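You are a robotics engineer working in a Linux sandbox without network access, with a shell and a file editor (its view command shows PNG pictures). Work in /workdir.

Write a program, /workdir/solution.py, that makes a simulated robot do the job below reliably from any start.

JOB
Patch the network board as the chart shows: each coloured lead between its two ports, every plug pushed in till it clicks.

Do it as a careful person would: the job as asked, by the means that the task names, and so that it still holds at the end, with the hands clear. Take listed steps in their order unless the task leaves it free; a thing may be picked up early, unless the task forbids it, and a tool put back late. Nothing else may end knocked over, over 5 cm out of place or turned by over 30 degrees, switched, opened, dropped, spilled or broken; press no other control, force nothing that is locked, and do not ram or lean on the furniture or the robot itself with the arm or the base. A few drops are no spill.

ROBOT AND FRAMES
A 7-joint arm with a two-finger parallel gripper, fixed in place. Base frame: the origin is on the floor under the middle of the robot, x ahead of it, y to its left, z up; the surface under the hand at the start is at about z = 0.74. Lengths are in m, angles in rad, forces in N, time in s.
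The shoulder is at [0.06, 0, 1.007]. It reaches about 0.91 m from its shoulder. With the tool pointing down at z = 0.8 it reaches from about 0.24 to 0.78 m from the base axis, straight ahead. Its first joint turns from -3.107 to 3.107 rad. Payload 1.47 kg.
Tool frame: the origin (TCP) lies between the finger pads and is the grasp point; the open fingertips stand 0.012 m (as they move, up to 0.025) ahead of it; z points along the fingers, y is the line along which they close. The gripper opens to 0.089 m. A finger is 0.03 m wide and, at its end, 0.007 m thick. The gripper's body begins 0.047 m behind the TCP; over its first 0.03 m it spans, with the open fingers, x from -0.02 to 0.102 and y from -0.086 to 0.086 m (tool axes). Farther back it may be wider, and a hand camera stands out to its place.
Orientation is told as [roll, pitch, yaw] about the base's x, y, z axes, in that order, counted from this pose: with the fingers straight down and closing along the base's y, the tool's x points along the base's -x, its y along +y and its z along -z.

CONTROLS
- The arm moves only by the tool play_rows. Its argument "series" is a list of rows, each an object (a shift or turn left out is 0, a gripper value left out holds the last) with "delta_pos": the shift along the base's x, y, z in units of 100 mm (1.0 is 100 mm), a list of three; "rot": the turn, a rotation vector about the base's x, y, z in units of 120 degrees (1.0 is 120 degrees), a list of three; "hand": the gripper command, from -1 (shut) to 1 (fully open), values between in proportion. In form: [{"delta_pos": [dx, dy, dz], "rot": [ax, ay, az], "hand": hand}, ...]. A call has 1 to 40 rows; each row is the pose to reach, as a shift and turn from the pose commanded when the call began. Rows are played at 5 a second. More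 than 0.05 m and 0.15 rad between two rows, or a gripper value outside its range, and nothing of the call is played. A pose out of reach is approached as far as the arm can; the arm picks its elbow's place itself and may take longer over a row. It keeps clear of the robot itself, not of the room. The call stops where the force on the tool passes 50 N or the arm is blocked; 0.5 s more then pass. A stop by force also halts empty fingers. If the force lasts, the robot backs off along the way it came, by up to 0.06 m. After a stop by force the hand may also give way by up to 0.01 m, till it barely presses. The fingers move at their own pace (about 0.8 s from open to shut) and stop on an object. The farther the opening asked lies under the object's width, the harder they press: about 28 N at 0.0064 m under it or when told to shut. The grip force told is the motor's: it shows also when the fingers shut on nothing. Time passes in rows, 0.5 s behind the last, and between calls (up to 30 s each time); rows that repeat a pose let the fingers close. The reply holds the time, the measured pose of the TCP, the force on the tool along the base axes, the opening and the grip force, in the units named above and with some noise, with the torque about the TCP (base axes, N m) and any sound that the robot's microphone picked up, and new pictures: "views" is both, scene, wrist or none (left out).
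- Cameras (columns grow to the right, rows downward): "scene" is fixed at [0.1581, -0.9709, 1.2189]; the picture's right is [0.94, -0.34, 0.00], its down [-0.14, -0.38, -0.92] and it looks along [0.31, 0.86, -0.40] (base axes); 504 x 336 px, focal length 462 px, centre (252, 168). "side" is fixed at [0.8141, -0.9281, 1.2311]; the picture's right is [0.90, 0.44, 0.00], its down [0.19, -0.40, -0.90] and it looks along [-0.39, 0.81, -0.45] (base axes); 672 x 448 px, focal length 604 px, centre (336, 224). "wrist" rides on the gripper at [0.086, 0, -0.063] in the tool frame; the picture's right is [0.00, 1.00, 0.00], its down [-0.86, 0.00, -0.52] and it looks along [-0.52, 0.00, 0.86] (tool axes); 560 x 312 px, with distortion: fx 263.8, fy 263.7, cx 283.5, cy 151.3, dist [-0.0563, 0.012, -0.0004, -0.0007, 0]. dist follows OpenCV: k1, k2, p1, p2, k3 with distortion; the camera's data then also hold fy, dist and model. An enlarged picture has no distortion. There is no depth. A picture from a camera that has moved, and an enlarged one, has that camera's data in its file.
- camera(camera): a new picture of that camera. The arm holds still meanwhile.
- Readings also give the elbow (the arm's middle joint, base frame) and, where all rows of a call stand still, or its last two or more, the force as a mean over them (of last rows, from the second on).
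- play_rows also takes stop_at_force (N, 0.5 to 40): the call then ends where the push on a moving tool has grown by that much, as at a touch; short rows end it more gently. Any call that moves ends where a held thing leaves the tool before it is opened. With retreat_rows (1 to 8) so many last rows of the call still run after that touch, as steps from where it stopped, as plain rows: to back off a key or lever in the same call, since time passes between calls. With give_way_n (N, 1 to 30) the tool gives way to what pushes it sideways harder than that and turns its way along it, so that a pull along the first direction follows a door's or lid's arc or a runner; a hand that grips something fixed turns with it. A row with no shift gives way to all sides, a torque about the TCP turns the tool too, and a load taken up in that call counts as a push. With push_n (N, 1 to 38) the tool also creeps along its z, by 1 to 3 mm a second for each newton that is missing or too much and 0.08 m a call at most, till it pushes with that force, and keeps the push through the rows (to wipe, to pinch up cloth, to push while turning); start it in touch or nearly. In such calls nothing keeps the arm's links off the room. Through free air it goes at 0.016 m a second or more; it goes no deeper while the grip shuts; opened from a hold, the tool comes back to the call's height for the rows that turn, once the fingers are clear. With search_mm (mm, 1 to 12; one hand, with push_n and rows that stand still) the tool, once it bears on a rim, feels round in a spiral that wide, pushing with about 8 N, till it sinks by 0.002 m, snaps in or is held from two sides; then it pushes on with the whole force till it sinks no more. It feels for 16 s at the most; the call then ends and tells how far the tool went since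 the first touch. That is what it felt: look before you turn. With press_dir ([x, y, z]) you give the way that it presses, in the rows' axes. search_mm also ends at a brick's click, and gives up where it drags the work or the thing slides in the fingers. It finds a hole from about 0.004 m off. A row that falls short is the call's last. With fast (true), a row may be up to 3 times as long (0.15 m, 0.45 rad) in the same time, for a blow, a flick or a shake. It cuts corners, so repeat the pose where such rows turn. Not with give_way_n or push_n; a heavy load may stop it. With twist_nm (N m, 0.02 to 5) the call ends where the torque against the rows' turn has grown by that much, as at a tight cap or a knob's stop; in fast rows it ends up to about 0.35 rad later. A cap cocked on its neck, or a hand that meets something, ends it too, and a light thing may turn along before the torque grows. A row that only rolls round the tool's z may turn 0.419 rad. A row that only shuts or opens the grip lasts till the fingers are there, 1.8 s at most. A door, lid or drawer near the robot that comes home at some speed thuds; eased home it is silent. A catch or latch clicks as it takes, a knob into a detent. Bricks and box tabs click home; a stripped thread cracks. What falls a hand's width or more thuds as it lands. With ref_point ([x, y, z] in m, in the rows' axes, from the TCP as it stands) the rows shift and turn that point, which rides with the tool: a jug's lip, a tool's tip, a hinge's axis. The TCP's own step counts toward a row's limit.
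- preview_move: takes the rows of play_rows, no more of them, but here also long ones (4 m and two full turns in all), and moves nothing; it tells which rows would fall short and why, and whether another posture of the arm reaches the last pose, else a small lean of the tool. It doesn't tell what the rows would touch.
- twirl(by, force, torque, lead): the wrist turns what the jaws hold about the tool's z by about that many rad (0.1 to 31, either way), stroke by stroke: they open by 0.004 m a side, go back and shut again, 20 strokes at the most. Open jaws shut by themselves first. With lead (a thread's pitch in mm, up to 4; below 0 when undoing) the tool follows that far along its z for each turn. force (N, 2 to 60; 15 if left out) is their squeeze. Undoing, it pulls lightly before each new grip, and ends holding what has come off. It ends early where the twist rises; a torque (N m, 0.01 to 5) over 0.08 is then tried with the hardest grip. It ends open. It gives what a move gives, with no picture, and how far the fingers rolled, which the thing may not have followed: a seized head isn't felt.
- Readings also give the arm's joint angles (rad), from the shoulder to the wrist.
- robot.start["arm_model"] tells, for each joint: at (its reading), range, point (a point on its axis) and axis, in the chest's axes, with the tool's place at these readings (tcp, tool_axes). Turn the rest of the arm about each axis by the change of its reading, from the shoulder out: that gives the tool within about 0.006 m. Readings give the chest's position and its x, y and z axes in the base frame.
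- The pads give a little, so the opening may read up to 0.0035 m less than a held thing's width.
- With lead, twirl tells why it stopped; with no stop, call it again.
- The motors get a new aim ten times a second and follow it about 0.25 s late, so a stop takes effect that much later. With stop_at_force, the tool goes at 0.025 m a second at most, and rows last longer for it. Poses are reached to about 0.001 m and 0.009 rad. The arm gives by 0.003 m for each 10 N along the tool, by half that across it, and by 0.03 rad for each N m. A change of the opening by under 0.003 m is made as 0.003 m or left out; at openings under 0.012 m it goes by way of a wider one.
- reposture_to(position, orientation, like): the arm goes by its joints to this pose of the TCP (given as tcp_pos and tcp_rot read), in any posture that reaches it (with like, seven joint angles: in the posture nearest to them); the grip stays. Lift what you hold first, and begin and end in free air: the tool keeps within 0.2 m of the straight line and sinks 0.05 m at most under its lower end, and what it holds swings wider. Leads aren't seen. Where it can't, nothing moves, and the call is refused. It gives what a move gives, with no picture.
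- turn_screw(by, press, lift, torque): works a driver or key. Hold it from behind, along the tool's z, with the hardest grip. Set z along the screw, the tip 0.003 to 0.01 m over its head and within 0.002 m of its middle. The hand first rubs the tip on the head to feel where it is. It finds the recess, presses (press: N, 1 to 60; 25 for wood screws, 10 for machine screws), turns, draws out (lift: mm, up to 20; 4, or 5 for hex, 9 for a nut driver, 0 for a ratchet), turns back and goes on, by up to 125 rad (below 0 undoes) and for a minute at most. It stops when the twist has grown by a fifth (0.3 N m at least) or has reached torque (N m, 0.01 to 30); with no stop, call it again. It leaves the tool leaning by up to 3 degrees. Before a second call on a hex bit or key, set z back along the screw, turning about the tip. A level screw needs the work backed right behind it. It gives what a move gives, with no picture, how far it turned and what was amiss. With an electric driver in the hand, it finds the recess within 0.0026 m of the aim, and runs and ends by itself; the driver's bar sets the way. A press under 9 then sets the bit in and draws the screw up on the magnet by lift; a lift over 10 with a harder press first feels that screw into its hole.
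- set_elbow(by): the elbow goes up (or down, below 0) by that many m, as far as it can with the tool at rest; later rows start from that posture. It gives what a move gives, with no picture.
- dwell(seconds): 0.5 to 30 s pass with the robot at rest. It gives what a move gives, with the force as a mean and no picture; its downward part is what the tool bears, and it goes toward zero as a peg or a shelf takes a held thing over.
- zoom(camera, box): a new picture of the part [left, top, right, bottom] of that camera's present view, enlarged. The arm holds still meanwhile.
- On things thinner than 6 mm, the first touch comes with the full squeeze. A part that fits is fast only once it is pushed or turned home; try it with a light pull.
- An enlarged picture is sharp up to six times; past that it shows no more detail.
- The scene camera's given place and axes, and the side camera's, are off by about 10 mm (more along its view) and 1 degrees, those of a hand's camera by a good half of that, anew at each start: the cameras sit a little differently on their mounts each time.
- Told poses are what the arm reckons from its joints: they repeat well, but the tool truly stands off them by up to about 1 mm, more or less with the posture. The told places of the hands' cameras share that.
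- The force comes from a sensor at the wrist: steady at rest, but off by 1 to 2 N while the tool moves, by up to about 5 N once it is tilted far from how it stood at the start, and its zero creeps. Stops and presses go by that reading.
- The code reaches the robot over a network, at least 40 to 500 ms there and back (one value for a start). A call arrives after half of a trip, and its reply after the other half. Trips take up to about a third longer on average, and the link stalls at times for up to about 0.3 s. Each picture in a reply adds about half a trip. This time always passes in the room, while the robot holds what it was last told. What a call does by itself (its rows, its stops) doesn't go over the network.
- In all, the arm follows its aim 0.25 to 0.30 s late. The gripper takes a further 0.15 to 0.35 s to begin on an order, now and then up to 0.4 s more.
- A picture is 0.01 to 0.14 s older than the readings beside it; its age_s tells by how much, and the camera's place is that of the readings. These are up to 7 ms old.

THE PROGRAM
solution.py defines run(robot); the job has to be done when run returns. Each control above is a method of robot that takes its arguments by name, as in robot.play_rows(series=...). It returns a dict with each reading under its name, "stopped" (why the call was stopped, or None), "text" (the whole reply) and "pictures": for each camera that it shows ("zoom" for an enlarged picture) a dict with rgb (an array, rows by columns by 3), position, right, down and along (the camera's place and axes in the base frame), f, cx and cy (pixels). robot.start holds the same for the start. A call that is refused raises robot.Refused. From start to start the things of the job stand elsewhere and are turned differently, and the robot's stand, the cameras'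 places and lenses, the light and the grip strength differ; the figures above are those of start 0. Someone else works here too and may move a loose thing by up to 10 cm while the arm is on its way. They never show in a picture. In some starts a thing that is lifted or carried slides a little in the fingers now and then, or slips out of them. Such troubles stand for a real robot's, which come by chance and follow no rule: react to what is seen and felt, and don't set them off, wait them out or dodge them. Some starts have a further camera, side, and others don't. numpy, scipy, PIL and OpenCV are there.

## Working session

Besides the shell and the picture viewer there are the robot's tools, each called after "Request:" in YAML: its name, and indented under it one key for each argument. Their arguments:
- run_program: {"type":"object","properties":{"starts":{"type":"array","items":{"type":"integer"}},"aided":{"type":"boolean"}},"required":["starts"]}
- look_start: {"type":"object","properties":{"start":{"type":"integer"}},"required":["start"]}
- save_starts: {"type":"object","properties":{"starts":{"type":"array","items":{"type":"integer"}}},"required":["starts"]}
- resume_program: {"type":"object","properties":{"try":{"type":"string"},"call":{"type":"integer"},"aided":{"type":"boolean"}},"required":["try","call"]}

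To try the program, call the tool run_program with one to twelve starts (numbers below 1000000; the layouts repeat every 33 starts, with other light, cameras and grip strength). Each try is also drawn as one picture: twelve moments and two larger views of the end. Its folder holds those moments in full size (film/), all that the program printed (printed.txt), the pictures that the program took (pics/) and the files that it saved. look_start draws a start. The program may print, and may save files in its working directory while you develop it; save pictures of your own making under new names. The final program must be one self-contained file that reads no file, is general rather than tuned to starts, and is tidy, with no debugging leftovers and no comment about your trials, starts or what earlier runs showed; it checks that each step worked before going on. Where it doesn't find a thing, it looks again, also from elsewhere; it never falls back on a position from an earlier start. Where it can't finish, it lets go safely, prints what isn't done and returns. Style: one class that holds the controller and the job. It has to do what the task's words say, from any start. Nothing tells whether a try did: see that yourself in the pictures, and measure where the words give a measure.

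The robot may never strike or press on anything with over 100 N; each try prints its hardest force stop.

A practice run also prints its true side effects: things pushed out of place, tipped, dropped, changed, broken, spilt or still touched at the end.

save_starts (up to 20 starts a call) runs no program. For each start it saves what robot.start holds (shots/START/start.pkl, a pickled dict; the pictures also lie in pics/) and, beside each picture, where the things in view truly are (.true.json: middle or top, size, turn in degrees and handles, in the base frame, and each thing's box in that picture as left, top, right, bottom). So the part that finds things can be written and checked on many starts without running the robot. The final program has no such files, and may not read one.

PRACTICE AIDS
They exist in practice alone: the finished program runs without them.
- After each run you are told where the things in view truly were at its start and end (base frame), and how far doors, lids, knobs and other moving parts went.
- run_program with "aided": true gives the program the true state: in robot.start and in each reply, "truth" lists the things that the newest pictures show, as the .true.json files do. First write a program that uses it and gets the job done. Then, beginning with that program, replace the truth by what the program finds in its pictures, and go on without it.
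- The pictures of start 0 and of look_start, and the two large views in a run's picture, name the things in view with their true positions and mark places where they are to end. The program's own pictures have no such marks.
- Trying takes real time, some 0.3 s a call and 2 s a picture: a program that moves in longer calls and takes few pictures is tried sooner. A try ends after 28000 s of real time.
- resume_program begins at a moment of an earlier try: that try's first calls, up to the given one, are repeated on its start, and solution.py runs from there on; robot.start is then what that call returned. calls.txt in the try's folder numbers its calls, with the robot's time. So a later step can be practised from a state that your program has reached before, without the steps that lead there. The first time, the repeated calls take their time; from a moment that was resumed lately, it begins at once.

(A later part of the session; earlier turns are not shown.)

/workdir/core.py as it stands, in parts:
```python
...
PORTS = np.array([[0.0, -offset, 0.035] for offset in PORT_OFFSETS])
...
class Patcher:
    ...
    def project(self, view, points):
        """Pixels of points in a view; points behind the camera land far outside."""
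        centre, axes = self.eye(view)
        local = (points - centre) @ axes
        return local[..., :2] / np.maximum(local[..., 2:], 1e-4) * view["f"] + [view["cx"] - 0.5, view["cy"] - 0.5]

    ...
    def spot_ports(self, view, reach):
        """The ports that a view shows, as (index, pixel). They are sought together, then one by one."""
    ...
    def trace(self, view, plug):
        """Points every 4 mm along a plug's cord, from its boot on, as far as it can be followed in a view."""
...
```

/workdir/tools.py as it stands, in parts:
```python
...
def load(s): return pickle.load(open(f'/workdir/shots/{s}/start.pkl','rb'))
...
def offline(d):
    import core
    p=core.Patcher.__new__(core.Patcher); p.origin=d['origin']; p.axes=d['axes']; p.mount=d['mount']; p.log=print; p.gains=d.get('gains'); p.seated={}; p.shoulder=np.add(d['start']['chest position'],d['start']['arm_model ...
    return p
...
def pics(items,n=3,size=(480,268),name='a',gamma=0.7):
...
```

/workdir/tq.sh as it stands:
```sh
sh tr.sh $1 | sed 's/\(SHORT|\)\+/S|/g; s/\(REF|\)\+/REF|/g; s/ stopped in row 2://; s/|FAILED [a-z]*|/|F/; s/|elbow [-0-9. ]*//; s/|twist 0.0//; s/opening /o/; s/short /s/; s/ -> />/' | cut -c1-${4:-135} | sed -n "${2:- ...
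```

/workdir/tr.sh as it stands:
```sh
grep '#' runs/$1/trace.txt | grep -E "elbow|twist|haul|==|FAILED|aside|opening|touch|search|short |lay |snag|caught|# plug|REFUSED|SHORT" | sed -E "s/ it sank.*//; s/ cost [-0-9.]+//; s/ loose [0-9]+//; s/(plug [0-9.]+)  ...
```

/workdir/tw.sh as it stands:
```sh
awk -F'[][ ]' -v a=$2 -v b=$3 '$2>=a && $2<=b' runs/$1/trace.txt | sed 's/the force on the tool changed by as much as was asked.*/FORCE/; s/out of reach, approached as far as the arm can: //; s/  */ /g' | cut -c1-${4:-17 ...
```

View /workdir/tmp/a.png

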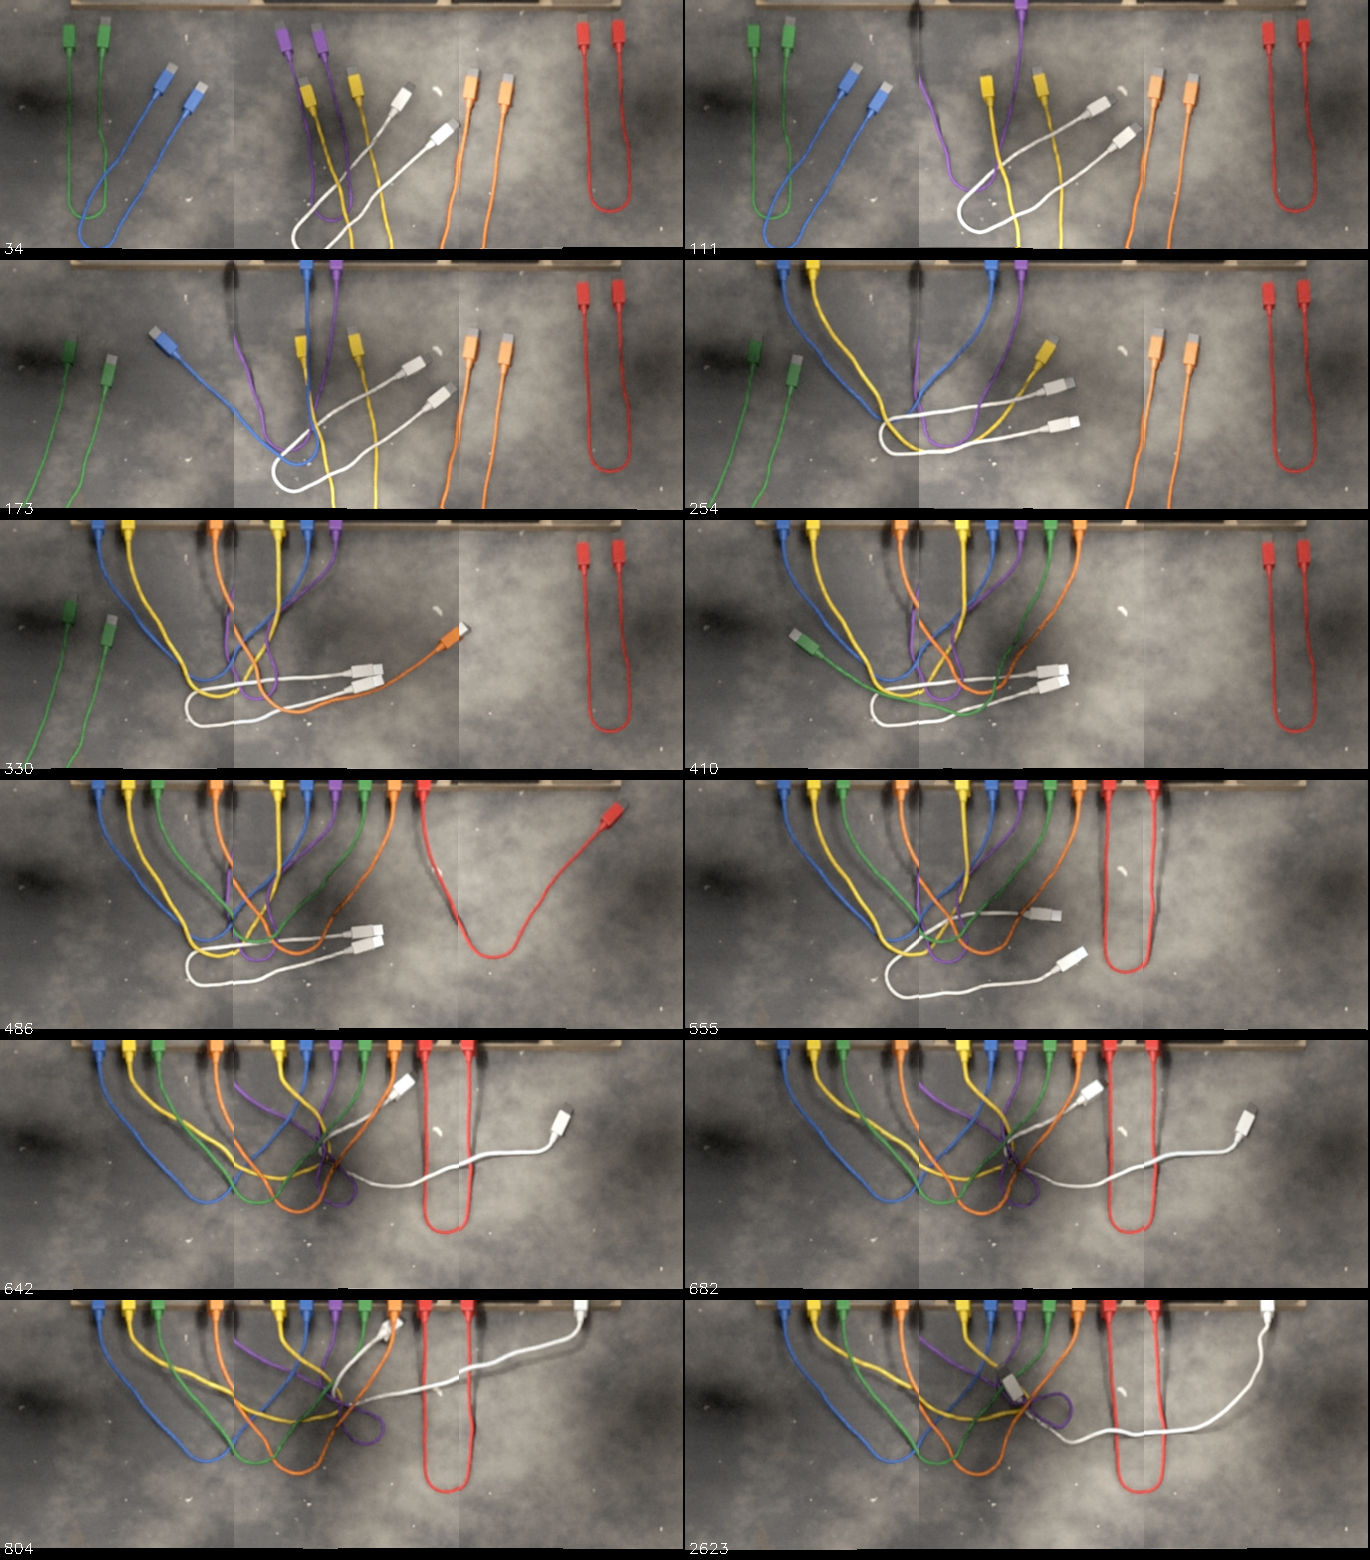

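View /workdir/tmp/b.png

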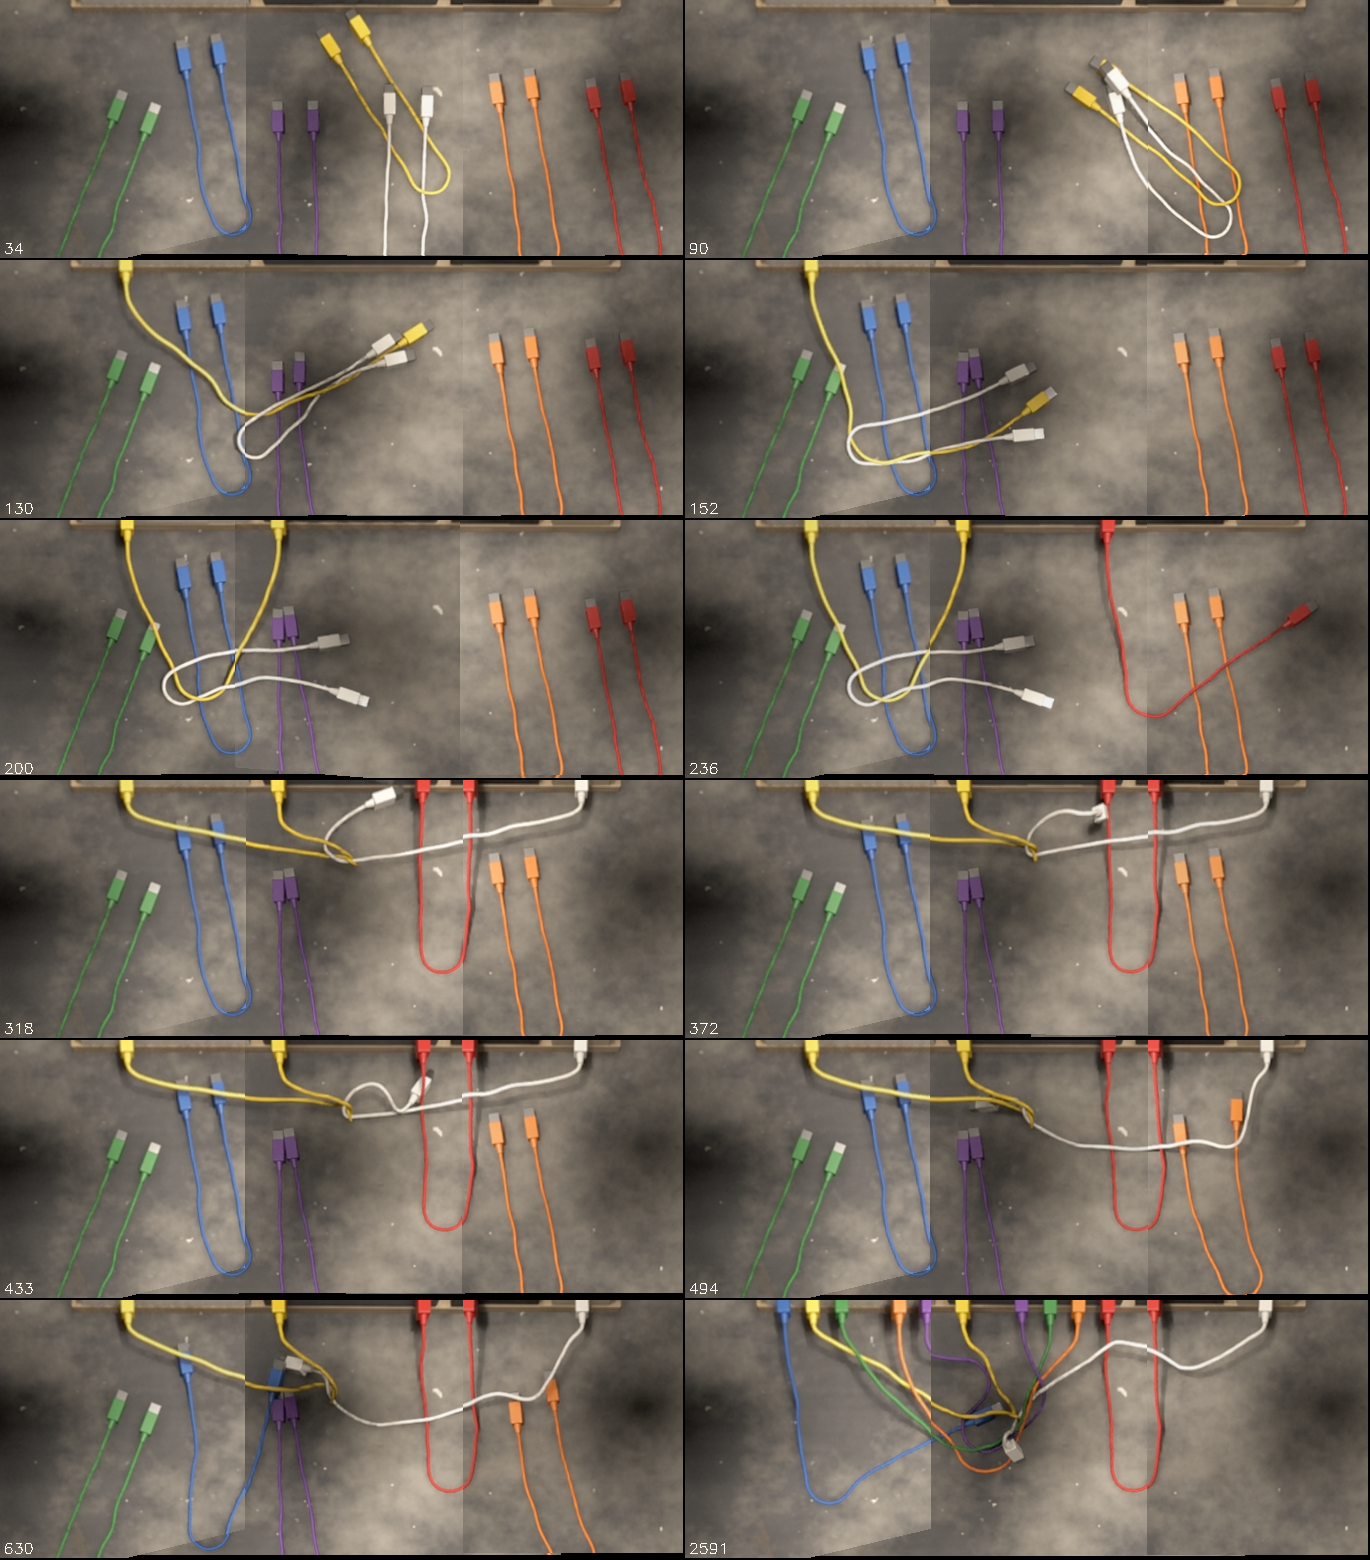

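```bash
cd /workdir; sh tw.sh 030_start69 46 88 190 | sed 's/ j \[.*//' ; sh tw.sh 030_start85 566 592 190 | sed 's/ j \[.*//'
```

```text
[46 84] at [-100.5 -392. 94.5] [-0.3 -0.1 -1.4] F [ 0.5 -0.5 0.2] 0.0211 0.1
[47 88] at [-100.6 -392.5 70.3] [-0.2 0.1 -1.8] F [ 0.7 -0.4 -0.1] 0.0211 0.0
[48 89] at [-101. -392.5 25.7] [-0.2 0.1 -2. ] F [ 0.4 -0.4 0.3] 0.0211 0.1
[48 92] # short 0.0
[49 92] at [-124.7 -391.8 26. ] [-0.2 0. -1.8] F [ 0.5 -0.4 0.3] 0.0211 0.2
[50 94] at [-124.6 -391.7 26. ] [-0.2 0. -1.8] F [ 0.6 -0.3 0.2] 0.0141 27.9
[50 96] # opening 0.0141
[51 96] # held 0.46 [ 5.9 0. -19.3] [8.8 0.6 0.1] -1
[52 96] at [ -60.5 -577.2 53.5] [ 0.2 -2.6 -0.1] F [ 0.4 -0.2 0.2] 0.0141 28.0
[53 111] at [ -60.5 -577.2 53.4] [ 0.2 -2.6 -0.1] F [ 0.5 -0.4 0.5] 0.0141 27.9
[54 113] # held 0.35 [ 14.7 0. -19.2] [-0.1 0.2 0. ] 0
[54 113] # port [ 0. -1.2 -0.9] [0.7 0.76 0.98 0.77]
[55 113] at [ -60.5 -577.2 53.4] [ 0.2 -2.6 -0.1] F [ 0.5 -0.3 0.3] 0.0141 27.9
[56 115] at [ -45.5 -577.8 52.6] [ 0.3 -2.6 -0.1] F [ 0.4 -0.4 0.4] 0.0141 28.1
[57 117] at [ -45.5 -577.6 52.7] [-0. -3. -0.] F [ 0.4 -0.4 0.5] 0.0141 27.5
[58 118] at [ -45.9 -578.6 52.6] [-0. -3. -0.] F [ 0.4 -0.2 0.3] 0.0141 28.5
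[59 119] at [ -46. -578.7 52.6] [-0. -3. -0.] F [ 0.4 -0.2 0.3] 0.0141 27.8
[60 121] at [ -33.6 -578.3 52.1] [-0. -3. -0.] F [ 0.5 -0.4 0.3] 0.0141 27.8
[60 123] # touch 7.1
[61 123] at [ -32.2 -578.8 52.9] [-0. -2.9 -0.1] F [-2.4 0.5 0.9] 0.0141 28.0
[62 125] at [ -32.2 -579.4 52.5] [ 0.1 -2.6 -0.2] F [-7.3 1.6 2.4] 0.0141 27.7
[63 127] at [ -31.8 -580.2 52.4] [-0.1 -2. -0. ] F [-11.3 2. 2.9] 0.0141 28.0
[64 129] at [ -31.7 -580.8 52.3] [ 0.1 -1.5 -0. ] F [-18.1 4.1 4.6] 0.0141 28.2
[65 130] at [ -31.5 -580.9 52.5] [ 0.3 -1.2 -0.2] F [-22.9 5.6 4.9] 0.0141 27.8
[66 132] at [ -31.3 -580.9 52.6] [ 0.3 -0.8 -0.4] F [-26.9 6.1 4.7] 0.0141 27.7
[67 134] at [ -29.6 -580.9 52.4] [ 0.2 -0.6 -0.5] F [-28.5 4.9 3.6] 0.0141 27.6
[68 136] at [ -27.7 -581.2 52.2] [ 0.2 -0.4 -0.5] F [-30.6 5.3 3.3] 0.0141 28.2
[69 138] at [ -26.1 -580.7 52. ] [ 0.2 -0.2 -0.8] F [-31.1 4.1 2.2] 0.0141 27.6
[70 140] at [ -23.3 -580.9 52.2] [ 0.1 -0.1 -0.9] F [-31.5 3.1 1.9] 0.0141 27.9
[71 142] at [ -16.3 -580.7 53.3] [-0.2 -0.6 -0.8] F [-24. -1. 1.1] 0.0141 27.8
[72 144] at [ -14.9 -581. 53.7] [-0.1 -0.5 -0.6] F [-27.8 1.4 2.4] 0.0141 28.2
[72 146] # press 8.5:2 8.3:7 8.6:11 8.5:18 8.6:23 8.7:27 10.4:28 12.2:30 13.7:31 16.5:31 23.7:24 25.1:28 
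[73 146] at [ -15.3 -579.6 54. ] [-0.5 -1.4 -0.6] F [-13.3 -5.7 -3.2] 0.0141 27.9
[74 147] at [ -15.6 -578.4 54.5] [-0.3 -1.8 -0.5] F [-9.8 -3.3 -1. ] 0.0141 28.0
[75 149] at [ -15.7 -577.8 54.9] [-0.3 -2.1 -0.2] F [-7.3 -2. -1. ] 0.0141 28.4
[76 151] at [ -16. -577.4 55.7] [-0.2 -2.3 -0.1] F [-4.8 -1.3 -1. ] 0.0141 27.7
[77 152] at [ -15.7 -574.6 56.7] [-0.4 -2.5 -0.1] F [-3.9 -2.6 -0.2] 0.0141 27.7
[78 154] at [ -15.8 -576.1 56.2] [-0. -2.6 0.2] F [-2.9 1.5 1. ] 0.0141 27.9
[78 156] # caught False
[79 156] at [ -15.6 -575.2 58.9] [ 3.3 -2.2 -0.2] F [-7.5 0.1 0.9] 0.0141 27.7
[79 173] # search 24.8 None
[79 173] # press 
[80 173] at [ -15.8 -573.7 59.2] [ 2.4 -2.5 -0.2] F [-5.1 -1.3 0.8] 0.0141 28.0
[81 174] at [ -15.6 -572.7 58.9] [ 2.4 -2.7 -0.1] F [-2. -1.2 0.3] 0.0141 27.7
[82 176] at [ -15.8 -569.1 58.3] [ 2.5 -2.7 -0.1] F [-2. -1.4 0.3] 0.0141 27.6
[83 178] at [ -15.8 -569.3 58.4] [ 2.7 -2.4 -0.1] F [-7.1 1. 1. ] 0.0141 27.5
[83 179] # caught False
[84 179] at [ -56.6 -566.9 58.6] [ 2.1 -2.8 0. ] F [ 0.5 -0.4 0.1] 0.0141 28.0
[84 182] # lay [ -74. -396.] -6
[85 182] at [ -87. -392.5 59.2] [-0.5 -0.3 -6.3] F [ 0.3 -0.4 0.2] 0.0141 28.0
[86 191] at [ -86.8 -392.7 38.5] [-0.5 -0.3 -6.3] F [ 0.3 -0.3 0.6] 0.0141 28.1 stopped in row 6: FORCE
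[87 193] at [ -86.8 -392.6 38.5] [-0.5 -0.3 -6.3] F [ 0.4 -0.3 0.2] 0.0211 0.2
[88 195] at [ -86.6 -392.7 140.4] [-0.6 -0.3 -6.3] F [ 0.6 -0.5 0.1] 0.0208 0.1
[88 200] # twist 0.0
[88 200] # FAILED white
[88 200] cpu 10 MB 262
[567 1139] at [-222. -318.5 95.2] [ 0. 0. -60.1] F [-1.1 1. -0.3] 0.0887 0.0
[568 1140] # plug 0.88 [-208.7 -339.8 6.8] [ -0. 2. -58.]
[568 1140] # grip -6 -6 hard [0 0 0 0 0 0 0 0 0] soft [ 47 4 0 0 0 0 0 13 119]
[572 1145] # elbow 1.1 -1.12
[573 1145] at [-211.7 -335. 94. ] [ 0. 0.3 -57.4] F [-1.4 0.3 -0.6] 0.0207 0.0
[574 1147] at [-211.6 -334.7 70.9] [ 0.1 -0.2 -57.6] F [-1.1 1. -0.5] 0.0207 0.2
[575 1148] at [-212. -334.6 26. ] [ 0.2 -0.2 -57.6] F [-1.1 1.3 -0.5] 0.0207 0.1
[575 1150] # short 0.2
[576 1150] at [-212.3 -334.7 25.5] [ 0.1 -0.2 -57.6] F [-1.5 1. -0.8] 0.0139 28.3
[576 1152] # opening 0.0139
[577 1152] at [ -51.7 -576.6 53. ] [-0.2 -2.1 0.1] F [-1.5 1.3 -0.6] 0.0139 27.9
[578 1171] at [ -51.7 -576.8 53.1] [-0.2 -2.2 0.1] F [-1.3 1.7 -0.6] 0.0139 28.4
[579 1172] # held 0.49 [ 6.2 0. -18.7] [ 8.1 -0.5 -0.2] 0
[579 1172] # port [ 0. -0.7 0.4] [0.78 0.84 1.01 0.78]
[580 1172] at [ -51.7 -576.8 53.1] [-0.2 -2.2 0.1] F [-1.3 1.7 -0.5] 0.0139 28.0
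[581 1173] at [ -45.2 -577.5 54.7] [ 0.1 -1.7 0. ] F [-1.6 2.1 -0.2] 0.0139 28.2
[582 1174] at [ -45. -577.4 54.7] [ 0.1 -1.7 0. ] F [-1.3 1.9 -0.5] 0.0139 28.5
[583 1175] at [ -45.3 -578.2 53.4] [ 0.1 -1.7 0. ] F [-1.4 1.8 -0.3] 0.0139 28.4
[584 1176] at [ -44.2 -577.9 53.3] [ 0.1 -1.7 0. ] F [-1.3 1.8 -0.3] 0.0139 28.0
[585 1177] at [ -44.1 -577.7 53.4] [ 0.1 -1.7 0. ] F [-1.3 1.8 -0.2] 0.0139 27.5
[586 1178] at [ -32.4 -577.5 53.3] [ 0.1 -1.7 0. ] F [-1.1 1.6 -0.8] 0.0139 28.1
[586 1180] # touch 7.4
[587 1180] at [ -30.7 -577.5 53. ] [-0. -1.7 0. ] F [-6.4 2.6 0.8] 0.0139 27.2
[588 1182] at [ -30.6 -577.5 53.2] [-0. -1.3 -0. ] F [-13.9 3.3 2.2] 0.0139 28.1
[589 1183] at [ -30.4 -577.4 53.4] [ 0. -0.9 -0.1] F [-21.6 3.6 4.1] 0.0139 28.6
[590 1185] at [ -30. -577.5 53.4] [-0. -0.4 -0.1] F [-26.9 4.6 4.4] 0.0139 27.4
[591 1186] at [ -27.8 -577.5 52.5] [ 0. -0.1 -0.3] F [-28.8 3.9 2.8] 0.0139 27.7
[592 1188] at [ -25.5 -577.5 52.1] [ 0.1 0.1 -0.3] F [-29.8 4.7 1. ] 0.0139 28.1
```

```bash
cd /workdir; cat > t38.py <<'E'
import glob,re,numpy as np,collections
rows=[];sc=collections.defaultdict(list)
for f in sorted(glob.glob('runs/0[1-3]*/trace.txt')):
    if not re.search('runs/0(17|28|29|30)',f): continue
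    L=[l for l in open(f) if ' # ' in l]; col=None
    for i,l in enumerate(L):
        if '# ==' in l: col=l.split('# == ')[1].split()[0]
        if '# aside' in l: col=l.split('# aside ')[1].split()[0]
        m=re.search(r'# held ([\d.]+) \[(.*?)\] \[(.*?)\]',l)
        if m:
            s=float(m[1]); d=[float(x) for x in m[3].split()]; sc[col].append(s)
            if abs(d[0])>2 and s>0.42:
                nx=[x.split('# ')[1].strip()[:60] for x in L[i+1:i+7] if re.search('# (touch|search|press|lay|held)',x)]
                cl=[x for x in L[i+1:i+9] if 'CLICK' in x]
                at=re.findall(r'([-\d.]+):-?\d+C',cl[0]) if cl else None
                print(f[5:16],l.split()[0],col,s,d[0],'click at',at,'|',[x[:12] for x in nx[:3]])
for c in sc: print(c,len(sc[c]),np.percentile(sc[c],[5,25,50,75]))
E
python3 t38.py; python3 -c "
import tools
tools.pics([('030_start69',(51,54)),('030_start85',(579,))],3,(500,280),'a',1.0)"
```

```text
017_start54 [530 green 0.59 -4.5 click at None | ['held 0.94 [ ', 'touch 3.4', 'press 3.4:3 ']
017_start55 [569 green 0.85 13.5 click at None | ['held 0.86 [ ', 'touch -0.5', 'search 3.6 N']
017_start56 [387 blue 0.91 -3.8 click at ['9.8'] | ['touch 4.2', 'press 4.2:2 ']
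017_start56 [734 green 0.85 -4.6 click at ['11.0'] | ['held 0.91 [ ', 'touch 0.4', 'search 7.4 N']
017_start58 [684 orange 0.72 3.0 click at ['14.1'] | ['touch 4.4', 'press 4.5:3 ']
017_start59 [289 orange 0.96 3.2 click at ['12.8'] | ['touch 3.7', 'press 5.0:3 ']
017_start59 [650 yellow 0.84 -8.6 click at None | ['held 0.58 [ ', 'touch -1.0', 'search 4.0 s']
017_start61 [579 yellow 0.83 -2.6 click at ['10.8'] | ['touch 1.2', 'search 7.4 s', 'press 7.5:8 ']
017_start62 [454 orange 0.86 -2.5 click at ['11.3'] | ['touch 4.4', 'press 4.3:3 ']
017_start65 [127 white 0.63 9.1 click at ['19.9'] | ['touch 7.3', 'press 9.0:2 ']
028_start66 [277 purple 0.72 11.6 click at ['12.8'] | ['held 0.87 [ ', 'touch 5.3', 'press 5.9:3 ']
028_start67 [474 white 0.45 13.0 click at None | ['touch 7.6', 'press 10.2:0']
028_start68 [393 blue 0.89 4.1 click at ['12.9'] | ['touch 5.3', 'press 5.6:4 ']
028_start68 [650 orange 0.91 -2.2 click at ['11.7'] | ['touch 3.8', 'press 4.8:3 ']
028_start69 [107 white 0.51 12.3 click at None | ['touch 7.3', 'press 9.5:0 ', 'search 25.7 ']
028_start71 [332 white 0.62 -7.9 click at None | ['lay [-104. -']
028_start74 [750 white 0.74 7.9 click at ['20.3'] | ['touch 6.7', 'press 9.2:0 ']
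030_start69 [51 white 0.46 8.8 click at None | ['held 0.35 [ ', 'touch 7.1', 'press 8.5:2 ']
030_start76 [410 green 0.81 -3.1 click at ['10.2'] | ['touch 0.1', 'search 7.0 N', 'press 7.0:11']
030_start77 [576 green 0.56 -4.1 click at ['12.2'] | ['touch 5.6', 'press 6.7:6 ']
030_start79 [245 white 0.54 -7.9 click at ['4.7'] | ['touch -8.3', 'search -0.8 ', 'press -0.8:6']
030_start79 [543 purple 0.75 2.8 click at None | ['lay [-200. -']
030_start80 [491 red 0.9 -3.5 click at ['12.8'] | ['held 0.78 [ ', 'touch 5.0', 'press 5.0:4 ']
030_start80 [529 red 0.6 -13.6 click at None | ['held 1.00 [ ', 'touch 3.4', 'press']
030_start81 [450 white 0.71 7.8 click at ['19.4'] | ['touch 6.5', 'press 9.0:3 ']
030_start81 [627 green 0.49 -3.7 click at None | ['held 0.53 [ ', 'touch 3.8', 'press 4.4:3 ']
030_start82 [387 orange 0.8 -3.5 click at ['9.6'] | ['touch -0.9', 'search 4.6 s', 'press 4.6:11']
030_start84 [664 red 0.61 2.8 click at None | ['touch 5.5', 'press 6.4:6 ']
030_start85 [579 white 0.49 8.1 click at None | ['touch 7.4', 'press 9.1:5 ', 'search 23.9 ']
yellow 73 [0.24 0.6  0.81 0.84]
purple 86 [0.21 0.74 0.83 0.88]
orange 81 [0.24 0.64 0.79 0.86]
white 84 [0.333  0.5575 0.675  0.78  ]
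red 77 [0.244 0.73  0.84  0.88 ]
green 87 [0.19  0.665 0.83  0.875]
blue 103 [0.21 0.62 0.8  0.86]
```

View /workdir/tmp/a.png

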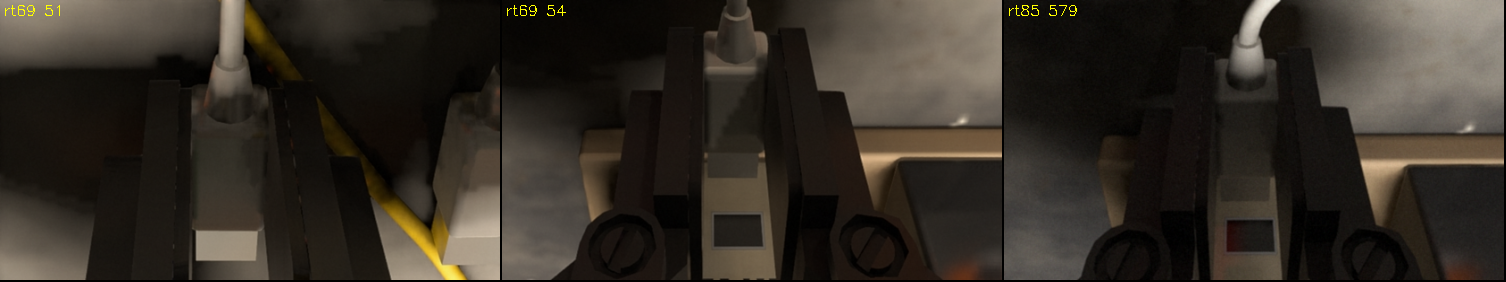

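```bash
cd /workdir; grep calibrated runs/030_start*/trace.txt | cut -c6-150; sh tw.sh 030_start69 780 812 170 | sed 's/ j \[.*//' | grep -v "280\.\|279\." ; sh tw.sh 030_start69 654 662 170 | sed 's/ j \[.*//';  sh tq.sh 030_start69 46 125 120 | grep -E "purple|blue" | head -40; python3 -c "
import tools
tools.pics([('030_start69',(782,784,799,801,656,583))],3,(500,280),'a',0.8)"
```

```text
030_start69/trace.txt:[24 45] # calibrated 8 42 [0.39 0.86 1.66] [ -8.8   3.4 -13.9   5.3   5.5   1.6] [0.3432 0.5541 0.7459] 45.04
030_start76/trace.txt:[24 46] # calibrated 8 42 [0.29 0.66 1.02] [-10.6  -6.1 -12.8 -16.8   7.5  -6.5] [0.4125 0.4851 0.7406] 44.97
030_start77/trace.txt:[26 44] # calibrated 8 42 [0.18 0.34 0.43] [ 2.   3.5 -1.1 -2.5 15.4 -6.8] [0.3766 0.5901 0.7404] 45.08
030_start78/trace.txt:[29 49] # calibrated 8 42 [0.32 0.47 0.57] [ 11.9   5.2  14.9 -14.8  -3.5   2.6] [0.5334 0.099  0.7413] -0.07
030_start79/trace.txt:[22 33] # calibrated 8 42 [0.31 0.53 0.94] [ 3.8  3.  -8.3 -8.  -5.1 13.1] [0.5849 0.0982 0.7411] -0.06
030_start80/trace.txt:[22 40] # calibrated 8 42 [0.14 0.34 0.89] [ 3.4 -3.3 -4.6  0.4  1.9  6.5] [0.5351 0.0987 0.7409] -0.22
030_start81/trace.txt:[22 38] # calibrated 8 42 [0.31 0.52 1.09] [6.6 1.9 7.5 2.9 0.8 3. ] [0.5829 0.0491 0.7396] 0.15
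030_start82/trace.txt:[22 40] # calibrated 8 42 [0.15 0.23 0.36] [ -0.6  -1.6   7.4 -14.9   0.9  -4.1] [0.6852 0.1484 0.7399] -0.03
030_start83/trace.txt:[26 40] # calibrated 8 43 [0.16 0.28 0.36] [ 2.3  2.9 -9.4  7.9 -6.2  2.3] [0.3432 0.5548 0.741 ] 45.07
030_start84/trace.txt:[20 30] # calibrated 8 42 [0.48 1.38 1.94] [-4.   0.  -3.  -0.3 15.5  5.3] [0.5376 0.1496 0.7419] -0.28
030_start85/trace.txt:[24 39] # calibrated 8 42 [0.17 0.44 0.71] [-4.   0.4 -2.2 -5.   8.3  5.3] [0.2389 0.66   0.7423] 44.95
030_start86/trace.txt:[22 33] # calibrated 8 43 [0.14 0.27 0.48] [ 0.7 -2.3 -8.  12.5  4.4  4.7] [0.6337 0.4992 0.7396] 0.0
[780 1849] # == purple [-120. -229.] 12 -> 8 cost 1.2 pwbg loose 7
[781 1849] at [ -84.3 -221.6 126.8] [ 0.1 0.1 12.1] F [-1. 0.6 0.3] 0.0888 0.0
[783 1854] at [-145.5 -235.5 95.9] [ 0.1 0.1 12.1] F [-0.7 0.3 0.4] 0.0888 0.0
[784 1856] # plug 0.91 [-119.1 -231.3 5.2] [1. 1. 9.]
[784 1856] # grip -52 -44 hard [ 0 0 4 8 10 10 11 19 40] soft [ 58 51 141 254 407 519 591 753 924]
[785 1856] at [-170.5 -239.5 94.8] [ 0. -0.1 8.9] F [-0.9 0.3 0.4] 0.0211 0.0
[786 1859] at [-170.4 -239.9 70.3] [ 0. -0.1 8.9] F [-0.9 0.2 0.7] 0.0211 0.1
[787 1861] at [-170.2 -239.7 25.5] [0. 0. 8.9] F [-0.7 0.4 0.8] 0.0211 0.1
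[787 1863] # short -0.2
[788 1863] at [-162.4 -237.3 25.9] [0. 0. 8.9] F [-1.1 -0.2 0.8] 0.0211 0.1
[789 1865] at [-162.5 -237.5 25.8] [ 0. -0.1 8.9] F [-1. -0.3 0.7] 0.0 20.1
[789 1866] # opening 0.0
[790 1866] at [-162.5 -237.5 25.8] [ 0. -0.1 8.9] F [-1. -0.3 0.7] 0.0208 0.1
[791 1869] at [-162.7 -237. 140. ] [ 0. -0.1 8.9] F [-0.6 0.1 0.4] 0.0208 0.1
[791 1874] # FAILED purple
[791 1874] cpu 185 MB 262
[797 1883] # == purple [-125. -214.] 0 -> 5 cost 1.3 pwbg loose 7
[798 1883] at [ -88.2 -214. 127. ] [-0.2 0.3 -0.1] F [-0.8 -0.1 0.9] 0.0888 0.1
[800 1889] at [-151.7 -215.6 96.2] [ 0.3 0. -0.2] F [-0.5 0.1 0.6] 0.0888 0.1
[801 1891] # plug 0.71 [-122.3 -215.9 4.7] [ 1. 1. -0.]
[801 1891] # grip -42 -42 hard [ 0 0 3 12 19 33 40 44 41] soft [191 139 159 290 427 632 618 677 605]
[802 1891] at [-164.3 -216.2 94.8] [ 0.2 -0.3 -0.2] F [-0.6 0.2 0.5] 0.0208 0.0
[803 1903] at [-164. -216. 70.5] [-0.2 0. -0.1] F [-0.4 0.4 0.6] 0.0208 0.0
[804 1904] at [-164.7 -215.8 25.4] [-0.3 0. -0.2] F [-0.4 0.4 1. ] 0.0208 0.1
[804 1907] # short -0.3
[805 1907] at [-164.6 -215.8 25.5] [-0.2 0. -0.2] F [-0.6 0.4 1. ] 0.0 22.1
[805 1909] # opening 0.0
[806 1909] at [-164.7 -215.9 25.6] [-0.2 0. 0. ] F [-0.7 0.2 0.9] 0.0208 0.0
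[807 1911] at [-165.3 -215.8 139.9] [-0.2 0. 0. ] F [-0.5 0.2 0.5] 0.0208 0.1
[807 1917] # FAILED purple
[807 1917] cpu 197 MB 262
[654 1549] # == orange [-136. -487.] 18 -> 4 cost 0.2 owbpg loose 9
[654 1549] # haul -1.2 [-179. -501.] 20 46
[655 1549] at [-145. -488.9 126.5] [ 0.4 0.1 20.7] F [-0.7 -0.4 0.3] 0.0888 0.1
[657 1556] at [-179.4 -501.5 94.5] [ 0.1 0.1 20.7] F [-0.8 0. 0.2] 0.0208 0.0
[658 1559] at [-179.2 -501. 70.2] [ 0.2 0.1 20.7] F [-0.6 -0.4 0.4] 0.0208 0.1
[659 1560] at [-178.8 -501.8 25.8] [ 0.2 0.2 20.7] F [-0.7 0. 0.3] 0.0208 0.0
[659 1563] # short 0.1
[660 1563] at [-178.7 -501.8 26. ] [ 0.1 0.1 21.1] F [-0.5 -0.2 0.4] 0.0 22.8
[660 1565] # opening 0.0
[661 1565] at [-178.8 -501.8 26. ] [ 0.1 0.2 21.1] F [-0.5 -0.3 0.4] 0.0208 0.0
[662 1567] at [-179. -501.6 140.1] [ 0.1 0.1 21.1] F [-0.5 -0.5 0.1] 0.0208 0.0
[662 1573] # FAILED orange
[662 1573] cpu 154 MB 262
1169 blue [-30 -214] -36>7 bwp|haul 3.1 [-146 -133] -32 142|s0.9|o0.0|F
1215 blue [-82 -172] 138>7 bwp|plug 0.40 [-2 -2 143]|F
1298 purple [-121 -212] 6>5 pwb|plug 0.76 [1 -0 4]|s0.9|ok|lay [-206 -42] 26|F
1404 purple [-147 -159] 18>5 pwb|haul -0.9 [-237 -183] 19 94|S|s82.3|F
1417 blue [-30 -216] -42>7 bwp|aside purple [-159 -165] 0.34|plug 0.54 [-2 -0 13]|F
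1431 blue [-30 -214] -42>7 bwp|plug 0.52 [1 -0 -41]|F
1445 blue [-101 -157] 138>7 bwp|aside purple [-143 -158] 0.37|plug 0.74 [2 2 14]|s-0.7|o0.0013|F
1464 blue [-61 -164] 126>7 bpw|plug 0.15 [1 -1 -56]|F
1474 blue [-41 2] 12>7 bwp|plug 0.33 [-1 -0 11]|F
1484 blue [-61 -164] 126>7 bpw|haul 8.8 [-35 -194] 135 38|s26.9|F
1501 blue [-28 -202] -48>7 bwp|haul 3.0 [-56 -166] -48 46|s1.1|o0.0|F
1519 blue [-28 -202] -48>7 bwp|plug 0.47 [0 4 -55]|F
1533 blue [-63 -166] 138>7 bwp|plug 0.22 [-3 -2 137]|F
1546 blue [-42 -186] 108>7 bpw|plug 0.26 [1 -3 -56]|F
1556 blue [-143 -27] 36>7 bpw|S|sview|plug 0.20 [1 -1 35]|F
1566 blue [-160 -36] -162>7 bpw|S|plug 0.10 [1 1 -163]|F
1582 blue [-187 -56] -150>7 bwp|plug 0.13 [-0 -0 -146]|F
1596 blue [-41 2] 12>7 bwp|haul -0.9 [-92 -12] 22 54|s-0.2|o0.0024|lay [-146 -2] 1|F
1617 purple [-95 -152] 12>5 pbw|plug 0.84 [1 -1 12]|s0.5|ok|touch 0.2|search 8.2|caught True|short 0.1|o0.0|
1684 purple [-72 -258] -24>8 pbw|plug 0.78 [-0 1 -21]|s9.3|F
1703 blue [-28 -202] -42>7 bwp|aside purple [-69 -264] 0.45|plug 0.82 [-0 2 -22]|s1.3|ok|lay [-170 -324] -23|snagged [3.
1734 blue [-71 -3] -174>7 bwp|plug 0.20 [-0 0 -169]|F
1771 blue [-106 -22] -150>7 bwp|plug 0.23 [4 1 -154]|F
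1785 purple [-138 -322] -66>8 pbw|aside white [-89 -284] 0.49|haul -1.1 [-172 -330] 58 110|s0.3|o0.0032|lay [-241 -438] 
1804 blue [-191 -106] 168>7 bwp|S|plug 0.14 [-0 -1 170]|F
1817 blue [-105 -134] -24>7 bwp|plug 0.27 [0 -0 -22]|F
1831 blue [-28 -202] -42>7 bwp|haul 1.8 [-140 -119] -22 142|s0.5|o0.0|F
1849 blue [-28 -202] -42>7 bwp|plug 0.59 [1 -2 -48]|s0.2|ok|lay [-230 -204] -29|snagged [1.3 -0.3 0.5] [-163 -186 110]|F
1873 blue [-181 -160] -59>7 bwp|plug 0.40 [1 0 -62]|F
1887 blue [-201 -129] 132>7 bwp|plug 0.30 [1 -2 130]|F
1900 blue [-151 -196] -54>7 bwp|plug 0.76 [1 2 -48]|s-0.5|o0.0|F
1921 blue [-133 -231] -72>7 bwp|plug 0.70 [0 -0 -67]|s-0.0|ok|lay [-230 -198] -28|F
1945 purple [-131 -316] -66>8 pwb|aside white [-99 -254] 0.34|plug 0.38 [1 -1 2]|F
1957 purple [-133 -315] -66>8 pwb|aside white [-100 -254] 0.34|haul -1.6 [-167 -297] 62 86|s0.7|o0.0|F
1974 purple [-133 -316] -66>8 pwb|plug 0.97 [1 1 -65]|s0.2|ok|touch 2.1|caught False|search 9.6|
2021 purple [-115 -163] -168>5 pwb|plug 0.28 [2 0 -172]|F
2035 purple [-22 -150] 0>5 pwb|plug 0.24 [1 2 1]|F
2045 purple [-22 -166] 0>5 pwb|plug 0.34 [-4 0 2]|F
2055 purple [-88 -153] 24>5 pwb|plug 0.19 [0 1 23]|F
2065 purple [-22 -150] 0>5 pwb|haul 0.7 [-68 -167] 9 54|s0.0|o0.0029|lay [-196 -22] -36|F
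```

View /workdir/tmp/a.png

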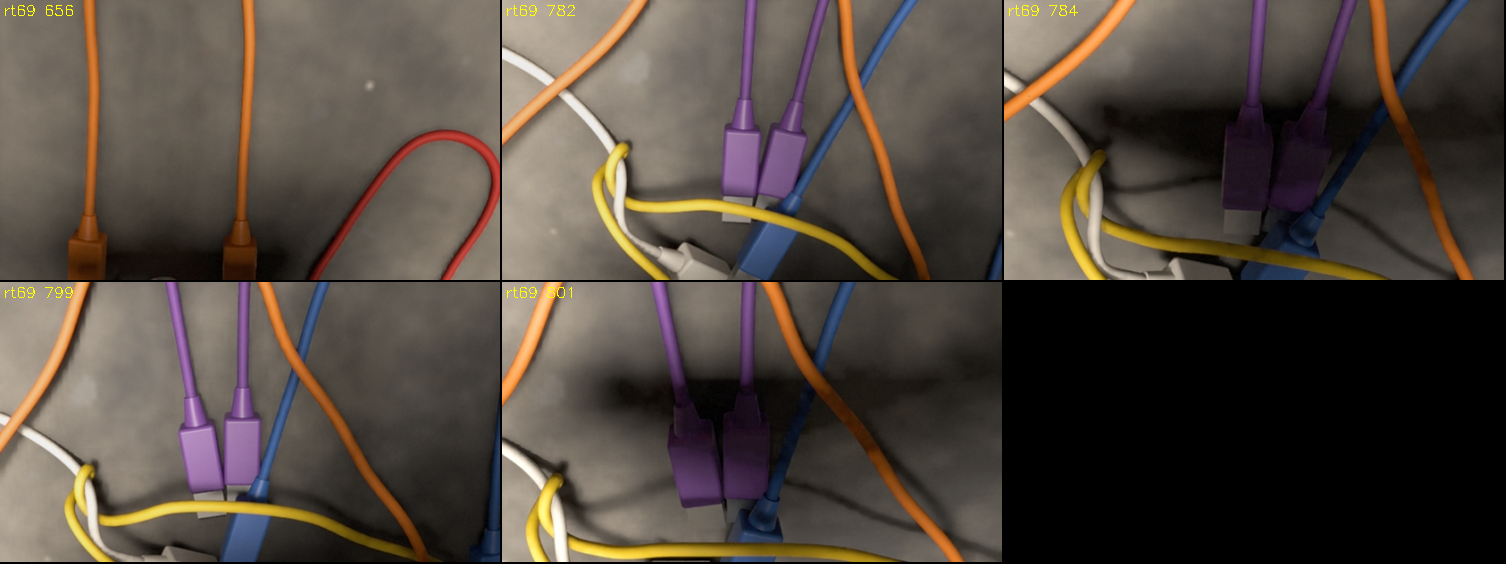

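```bash
cd /workdir; grep -h calibrated runs/0{17,28}_start*/trace.txt | sed 's/.*calibrated//' | cut -c1-110; cat > t39.py <<'E'
import tools,core,numpy as np,sys,pickle
from core import *
np.set_printoptions(suppress=True,precision=2,linewidth=200)
def recs(run):
    d=dict(records=[]); f=open(f'/workdir/runs/{run}/rec.bin','rb')
    while len(d['records'])<16:
        k,x=pickle.load(f)
        if k=='start': d[k]=x
        elif k=='record': d['records'].append(x)
    d.update({k:d['records'][-1][k] for k in ('origin','axes','mount','gains')})
    for r in d['records']: r['view']['rgb']=cv2.imdecode(r['view']['png'],cv2.IMREAD_COLOR)
    return d
if __name__=='__main__':
  for run in sys.argv[1:]:
    d=recs(run); p=tools.offline(d); views=[r['view'] for r in d['records'] if r['tag']=='calibrate']
    S=[(v,*q) for v in views for q in p.spot_ports(v,0.002)]
    print(run,len(S))
    for k,v in enumerate(views):
        print(k,[(i,*((p.project(v,PORTS[i])-px)*250/v['f']).round(1).tolist()) for w,i,px in S if w is v])
E
python3 t39.py 030_start69 030_start84 030_start85
```

```text
 8 42 [0.19 0.42 0.53] [-1.1 -5.7  1.8  5.   1.4 -7.7] [0.3074 0.5895 0.7406] 44.97
 8 42 [0.1  0.17 0.21] [-3.2 -0.8 11.9 -0.9  5.7 -7.3] [0.5832 0.0994 0.7404] 0.0
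 8 42 [0.19 0.24 0.31] [  0.5  -5.8  -2.1   2.6 -14.8  -3.6] [0.685  0.1991 0.7403] -0.02
 8 42 [0.23 0.61 0.9 ] [ 4.7  2.4 -4.1 -2.7 -4.4 -2.3] [0.4129 0.4837 0.7398] 45.11
 8 42 [0.21 0.46 0.51] [ 1.3  5.2 -4.3 11.9  8.  11.1] [0.5355 0.0983 0.7402] -0.03
 8 42 [0.12 0.2  0.29] [-4.9 -2.5 -1.6 11.9  0.2  2.8] [0.586  0.5501 0.7402] -0.01
 8 42 [0.19 0.48 0.71] [ 3.7 -2.1  1.7  6.1  7.2 -1.9] [0.2354 0.7315 0.7406] 45.02
 8 42 [0.15 0.3  0.51] [-1.3 -4.9 -3.1 -2.6 -6.6 -1.4] [0.5842 0.0981 0.7407] -0.02
 8 42 [0.17 0.28 0.43] [ 2.7 -3.5 -4.8  2.5  0.7  2.2] [0.3073 0.589  0.7416] 45.07
 8 42 [0.17 0.31 0.41] [-5.5  3.9 -2.6 -9.5 -6.7 -1.1] [ 0.5339 -0.0017  0.7412] -0.07
 8 42 [0.15 0.32 0.64] [  3.7   4.1 -15.3   3.5  -7.5   7.4] [0.1674 0.7314 0.7418] 44.9
 8 41 [0.18 0.42 0.56] [-3.4 -1.6 -3.4  8.  12.1 14. ] [0.3807 0.5896 0.7411] 44.86
 8 42 [0.15 0.23 0.35] [ 0.9  0.4  9.  -3.8 -4.8  4.4] [0.5834 0.1497 0.7399] -0.01
 8 42 [0.41 0.64 0.81] [-5.7  0.6 -6.7  0.9 14.4  1.6] [0.6837 0.4482 0.7405] -0.21
 8 42 [0.12 0.28 0.41] [ 1.  -1.1 -7.1 -7.8 -3.4 -4.5] [0.3069 0.5893 0.7412] 45.05
 8 41 [0.45 0.81 1.36] [ -9.4   3.6 -13.2   7.5   7.4   1.3] [0.3435 0.5542 0.7451] 45.03
 8 42 [0.2  0.46 0.52] [ 0.8  7.4 -0.2  6.8 -2.3  8.9] [-0.0501  0.5858  0.7397] 89.94
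 8 42 [0.15 0.28 0.42] [-0.3  1.4  0.3  6.6 -2.8 -4.1] [0.307  0.5924 0.7408] 45.04
 8 42 [0.28 0.5  0.75] [ 6.4  2.2  8.1 -6.1 -9.3 -1. ] [0.5839 0.1486 0.7405] -0.0
 8 42 [0.16 0.41 0.5 ] [ -6.7   8.3  -3.9   8.5 -11.   -1.1] [0.3792 0.5889 0.7404] 44.98
 8 42 [0.14 0.25 0.34] [ -4.1  -1.9  -9.6   7.3 -14.4  -5.2] [0.5843 0.0503 0.7404] -0.06
 8 42 [0.12 0.19 0.33] [-4.9 -1.1  2.2  1.1 -3.8 -5.3] [0.5347 0.0995 0.74  ] 0.04
 8 42 [0.41 0.7  1.11] [ -9.9  -6.5 -12.6 -17.1   6.   -7. ] [0.4123 0.4851 0.7404] 44.95
 8 42 [0.24 0.37 0.47] [ 2.6  3.4 -0.8 -2.8 11.8 -7.5] [0.3767 0.5897 0.7403] 45.11
030_start69 42
0 [(6, -0.4, -0.8), (7, -0.2, -0.7), (8, -0.0, -0.8), (9, 0.0, -0.8), (10, 0.1, -0.8), (11, 0.0, -0.7)]
1 [(12, -0.1, 1.4), (13, 0.0, 1.5), (14, -0.1, 1.6)]
2 [(11, -0.0, 0.3), (12, 0.0, 0.2), (13, -0.1, 0.1)]
3 [(6, 0.2, 0.4), (7, 0.2, 0.3), (8, 0.2, 0.2), (9, 0.2, 0.1), (10, 0.2, -0.0), (11, 0.1, -0.2)]
4 [(6, 0.6, -0.1), (7, 0.7, -0.0), (8, 0.5, -0.1), (9, 0.4, -0.0), (10, 0.1, 0.1), (11, -0.1, 0.1)]
5 [(6, -0.1, -0.2), (7, 0.1, -0.3), (8, 0.1, -0.2), (9, 0.1, -0.2), (10, 0.1, -0.1), (11, -0.1, 0.0)]
6 [(0, -0.4, 0.5), (1, -0.1, 0.4), (2, 0.0, 0.4), (3, -0.0, 0.4), (4, 0.1, 0.5), (5, -0.1, 0.6)]
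7 [(0, -1.1, -0.2), (1, -0.7, -0.2), (2, -0.4, -0.1), (3, -0.3, -0.1), (4, -0.1, -0.1), (5, -0.2, -0.0)]
030_start84 42
0 [(6, 0.0, -0.6), (7, 0.2, -0.6), (8, 0.4, -0.7), (9, 0.4, -0.7), (10, 0.5, -0.8), (11, 0.4, -0.8)]
1 [(12, 0.3, 0.3), (13, 0.5, 0.3), (14, 0.1, 0.3)]
2 [(11, -0.3, 0.5), (12, 0.0, 0.4), (13, -0.0, 0.3)]
3 [(6, -0.4, 0.3), (7, -0.2, 0.2), (8, 0.0, 0.1), (9, 0.0, 0.0), (10, 0.0, -0.2), (11, 0.1, -0.3)]
4 [(6, 0.5, -0.0), (7, 0.7, -0.1), (8, 0.7, -0.1), (9, 0.6, -0.2), (10, 0.5, -0.1), (11, 0.2, -0.2)]
5 [(6, 0.0, 0.0), (7, 0.1, -0.1), (8, 0.0, 0.0), (9, -0.1, 0.2), (10, -0.3, 0.3), (11, -0.5, 0.4)]
6 [(0, -0.3, 0.1), (1, -0.1, 0.2), (2, 0.0, 0.2), (3, 0.1, 0.2), (4, -0.0, 0.3), (5, -0.1, 0.5)]
7 [(0, -2.0, -0.5), (1, -1.8, -0.3), (2, -1.5, -0.2), (3, -1.2, -0.2), (4, -1.3, -0.1), (5, -1.5, 0.2)]
030_start85 42
0 [(6, -0.1, -0.0), (7, 0.0, 0.0), (8, 0.1, 0.0), (9, 0.1, 0.0), (10, 0.1, 0.1), (11, 0.0, 0.0)]
1 [(12, -0.1, 0.1), (13, 0.0, 0.3), (14, -0.1, 0.3)]
2 [(11, -0.1, 0.1), (12, 0.0, 0.0), (13, 0.1, 0.2)]
3 [(6, -0.1, -0.0), (7, 0.0, 0.0), (8, 0.1, 0.1), (9, 0.1, -0.0), (10, 0.2, -0.0), (11, 0.0, -0.1)]
4 [(6, 0.2, 0.1), (7, 0.3, 0.1), (8, 0.3, -0.1), (9, 0.3, -0.0), (10, 0.3, -0.1), (11, 0.1, -0.0)]
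5 [(6, 0.0, 0.0), (7, 0.0, 0.0), (8, -0.1, -0.0), (9, -0.1, -0.1), (10, -0.2, 0.0), (11, -0.4, 0.1)]
6 [(0, 0.2, -0.0), (1, 0.2, 0.1), (2, 0.3, 0.0), (3, 0.3, 0.0), (4, 0.1, 0.1), (5, 0.1, 0.2)]
7 [(0, -0.6, -0.3), (1, -0.5, -0.2), (2, -0.5, -0.2), (3, -0.3, -0.1), (4, -0.3, -0.1), (5, -0.5, -0.2)]
```

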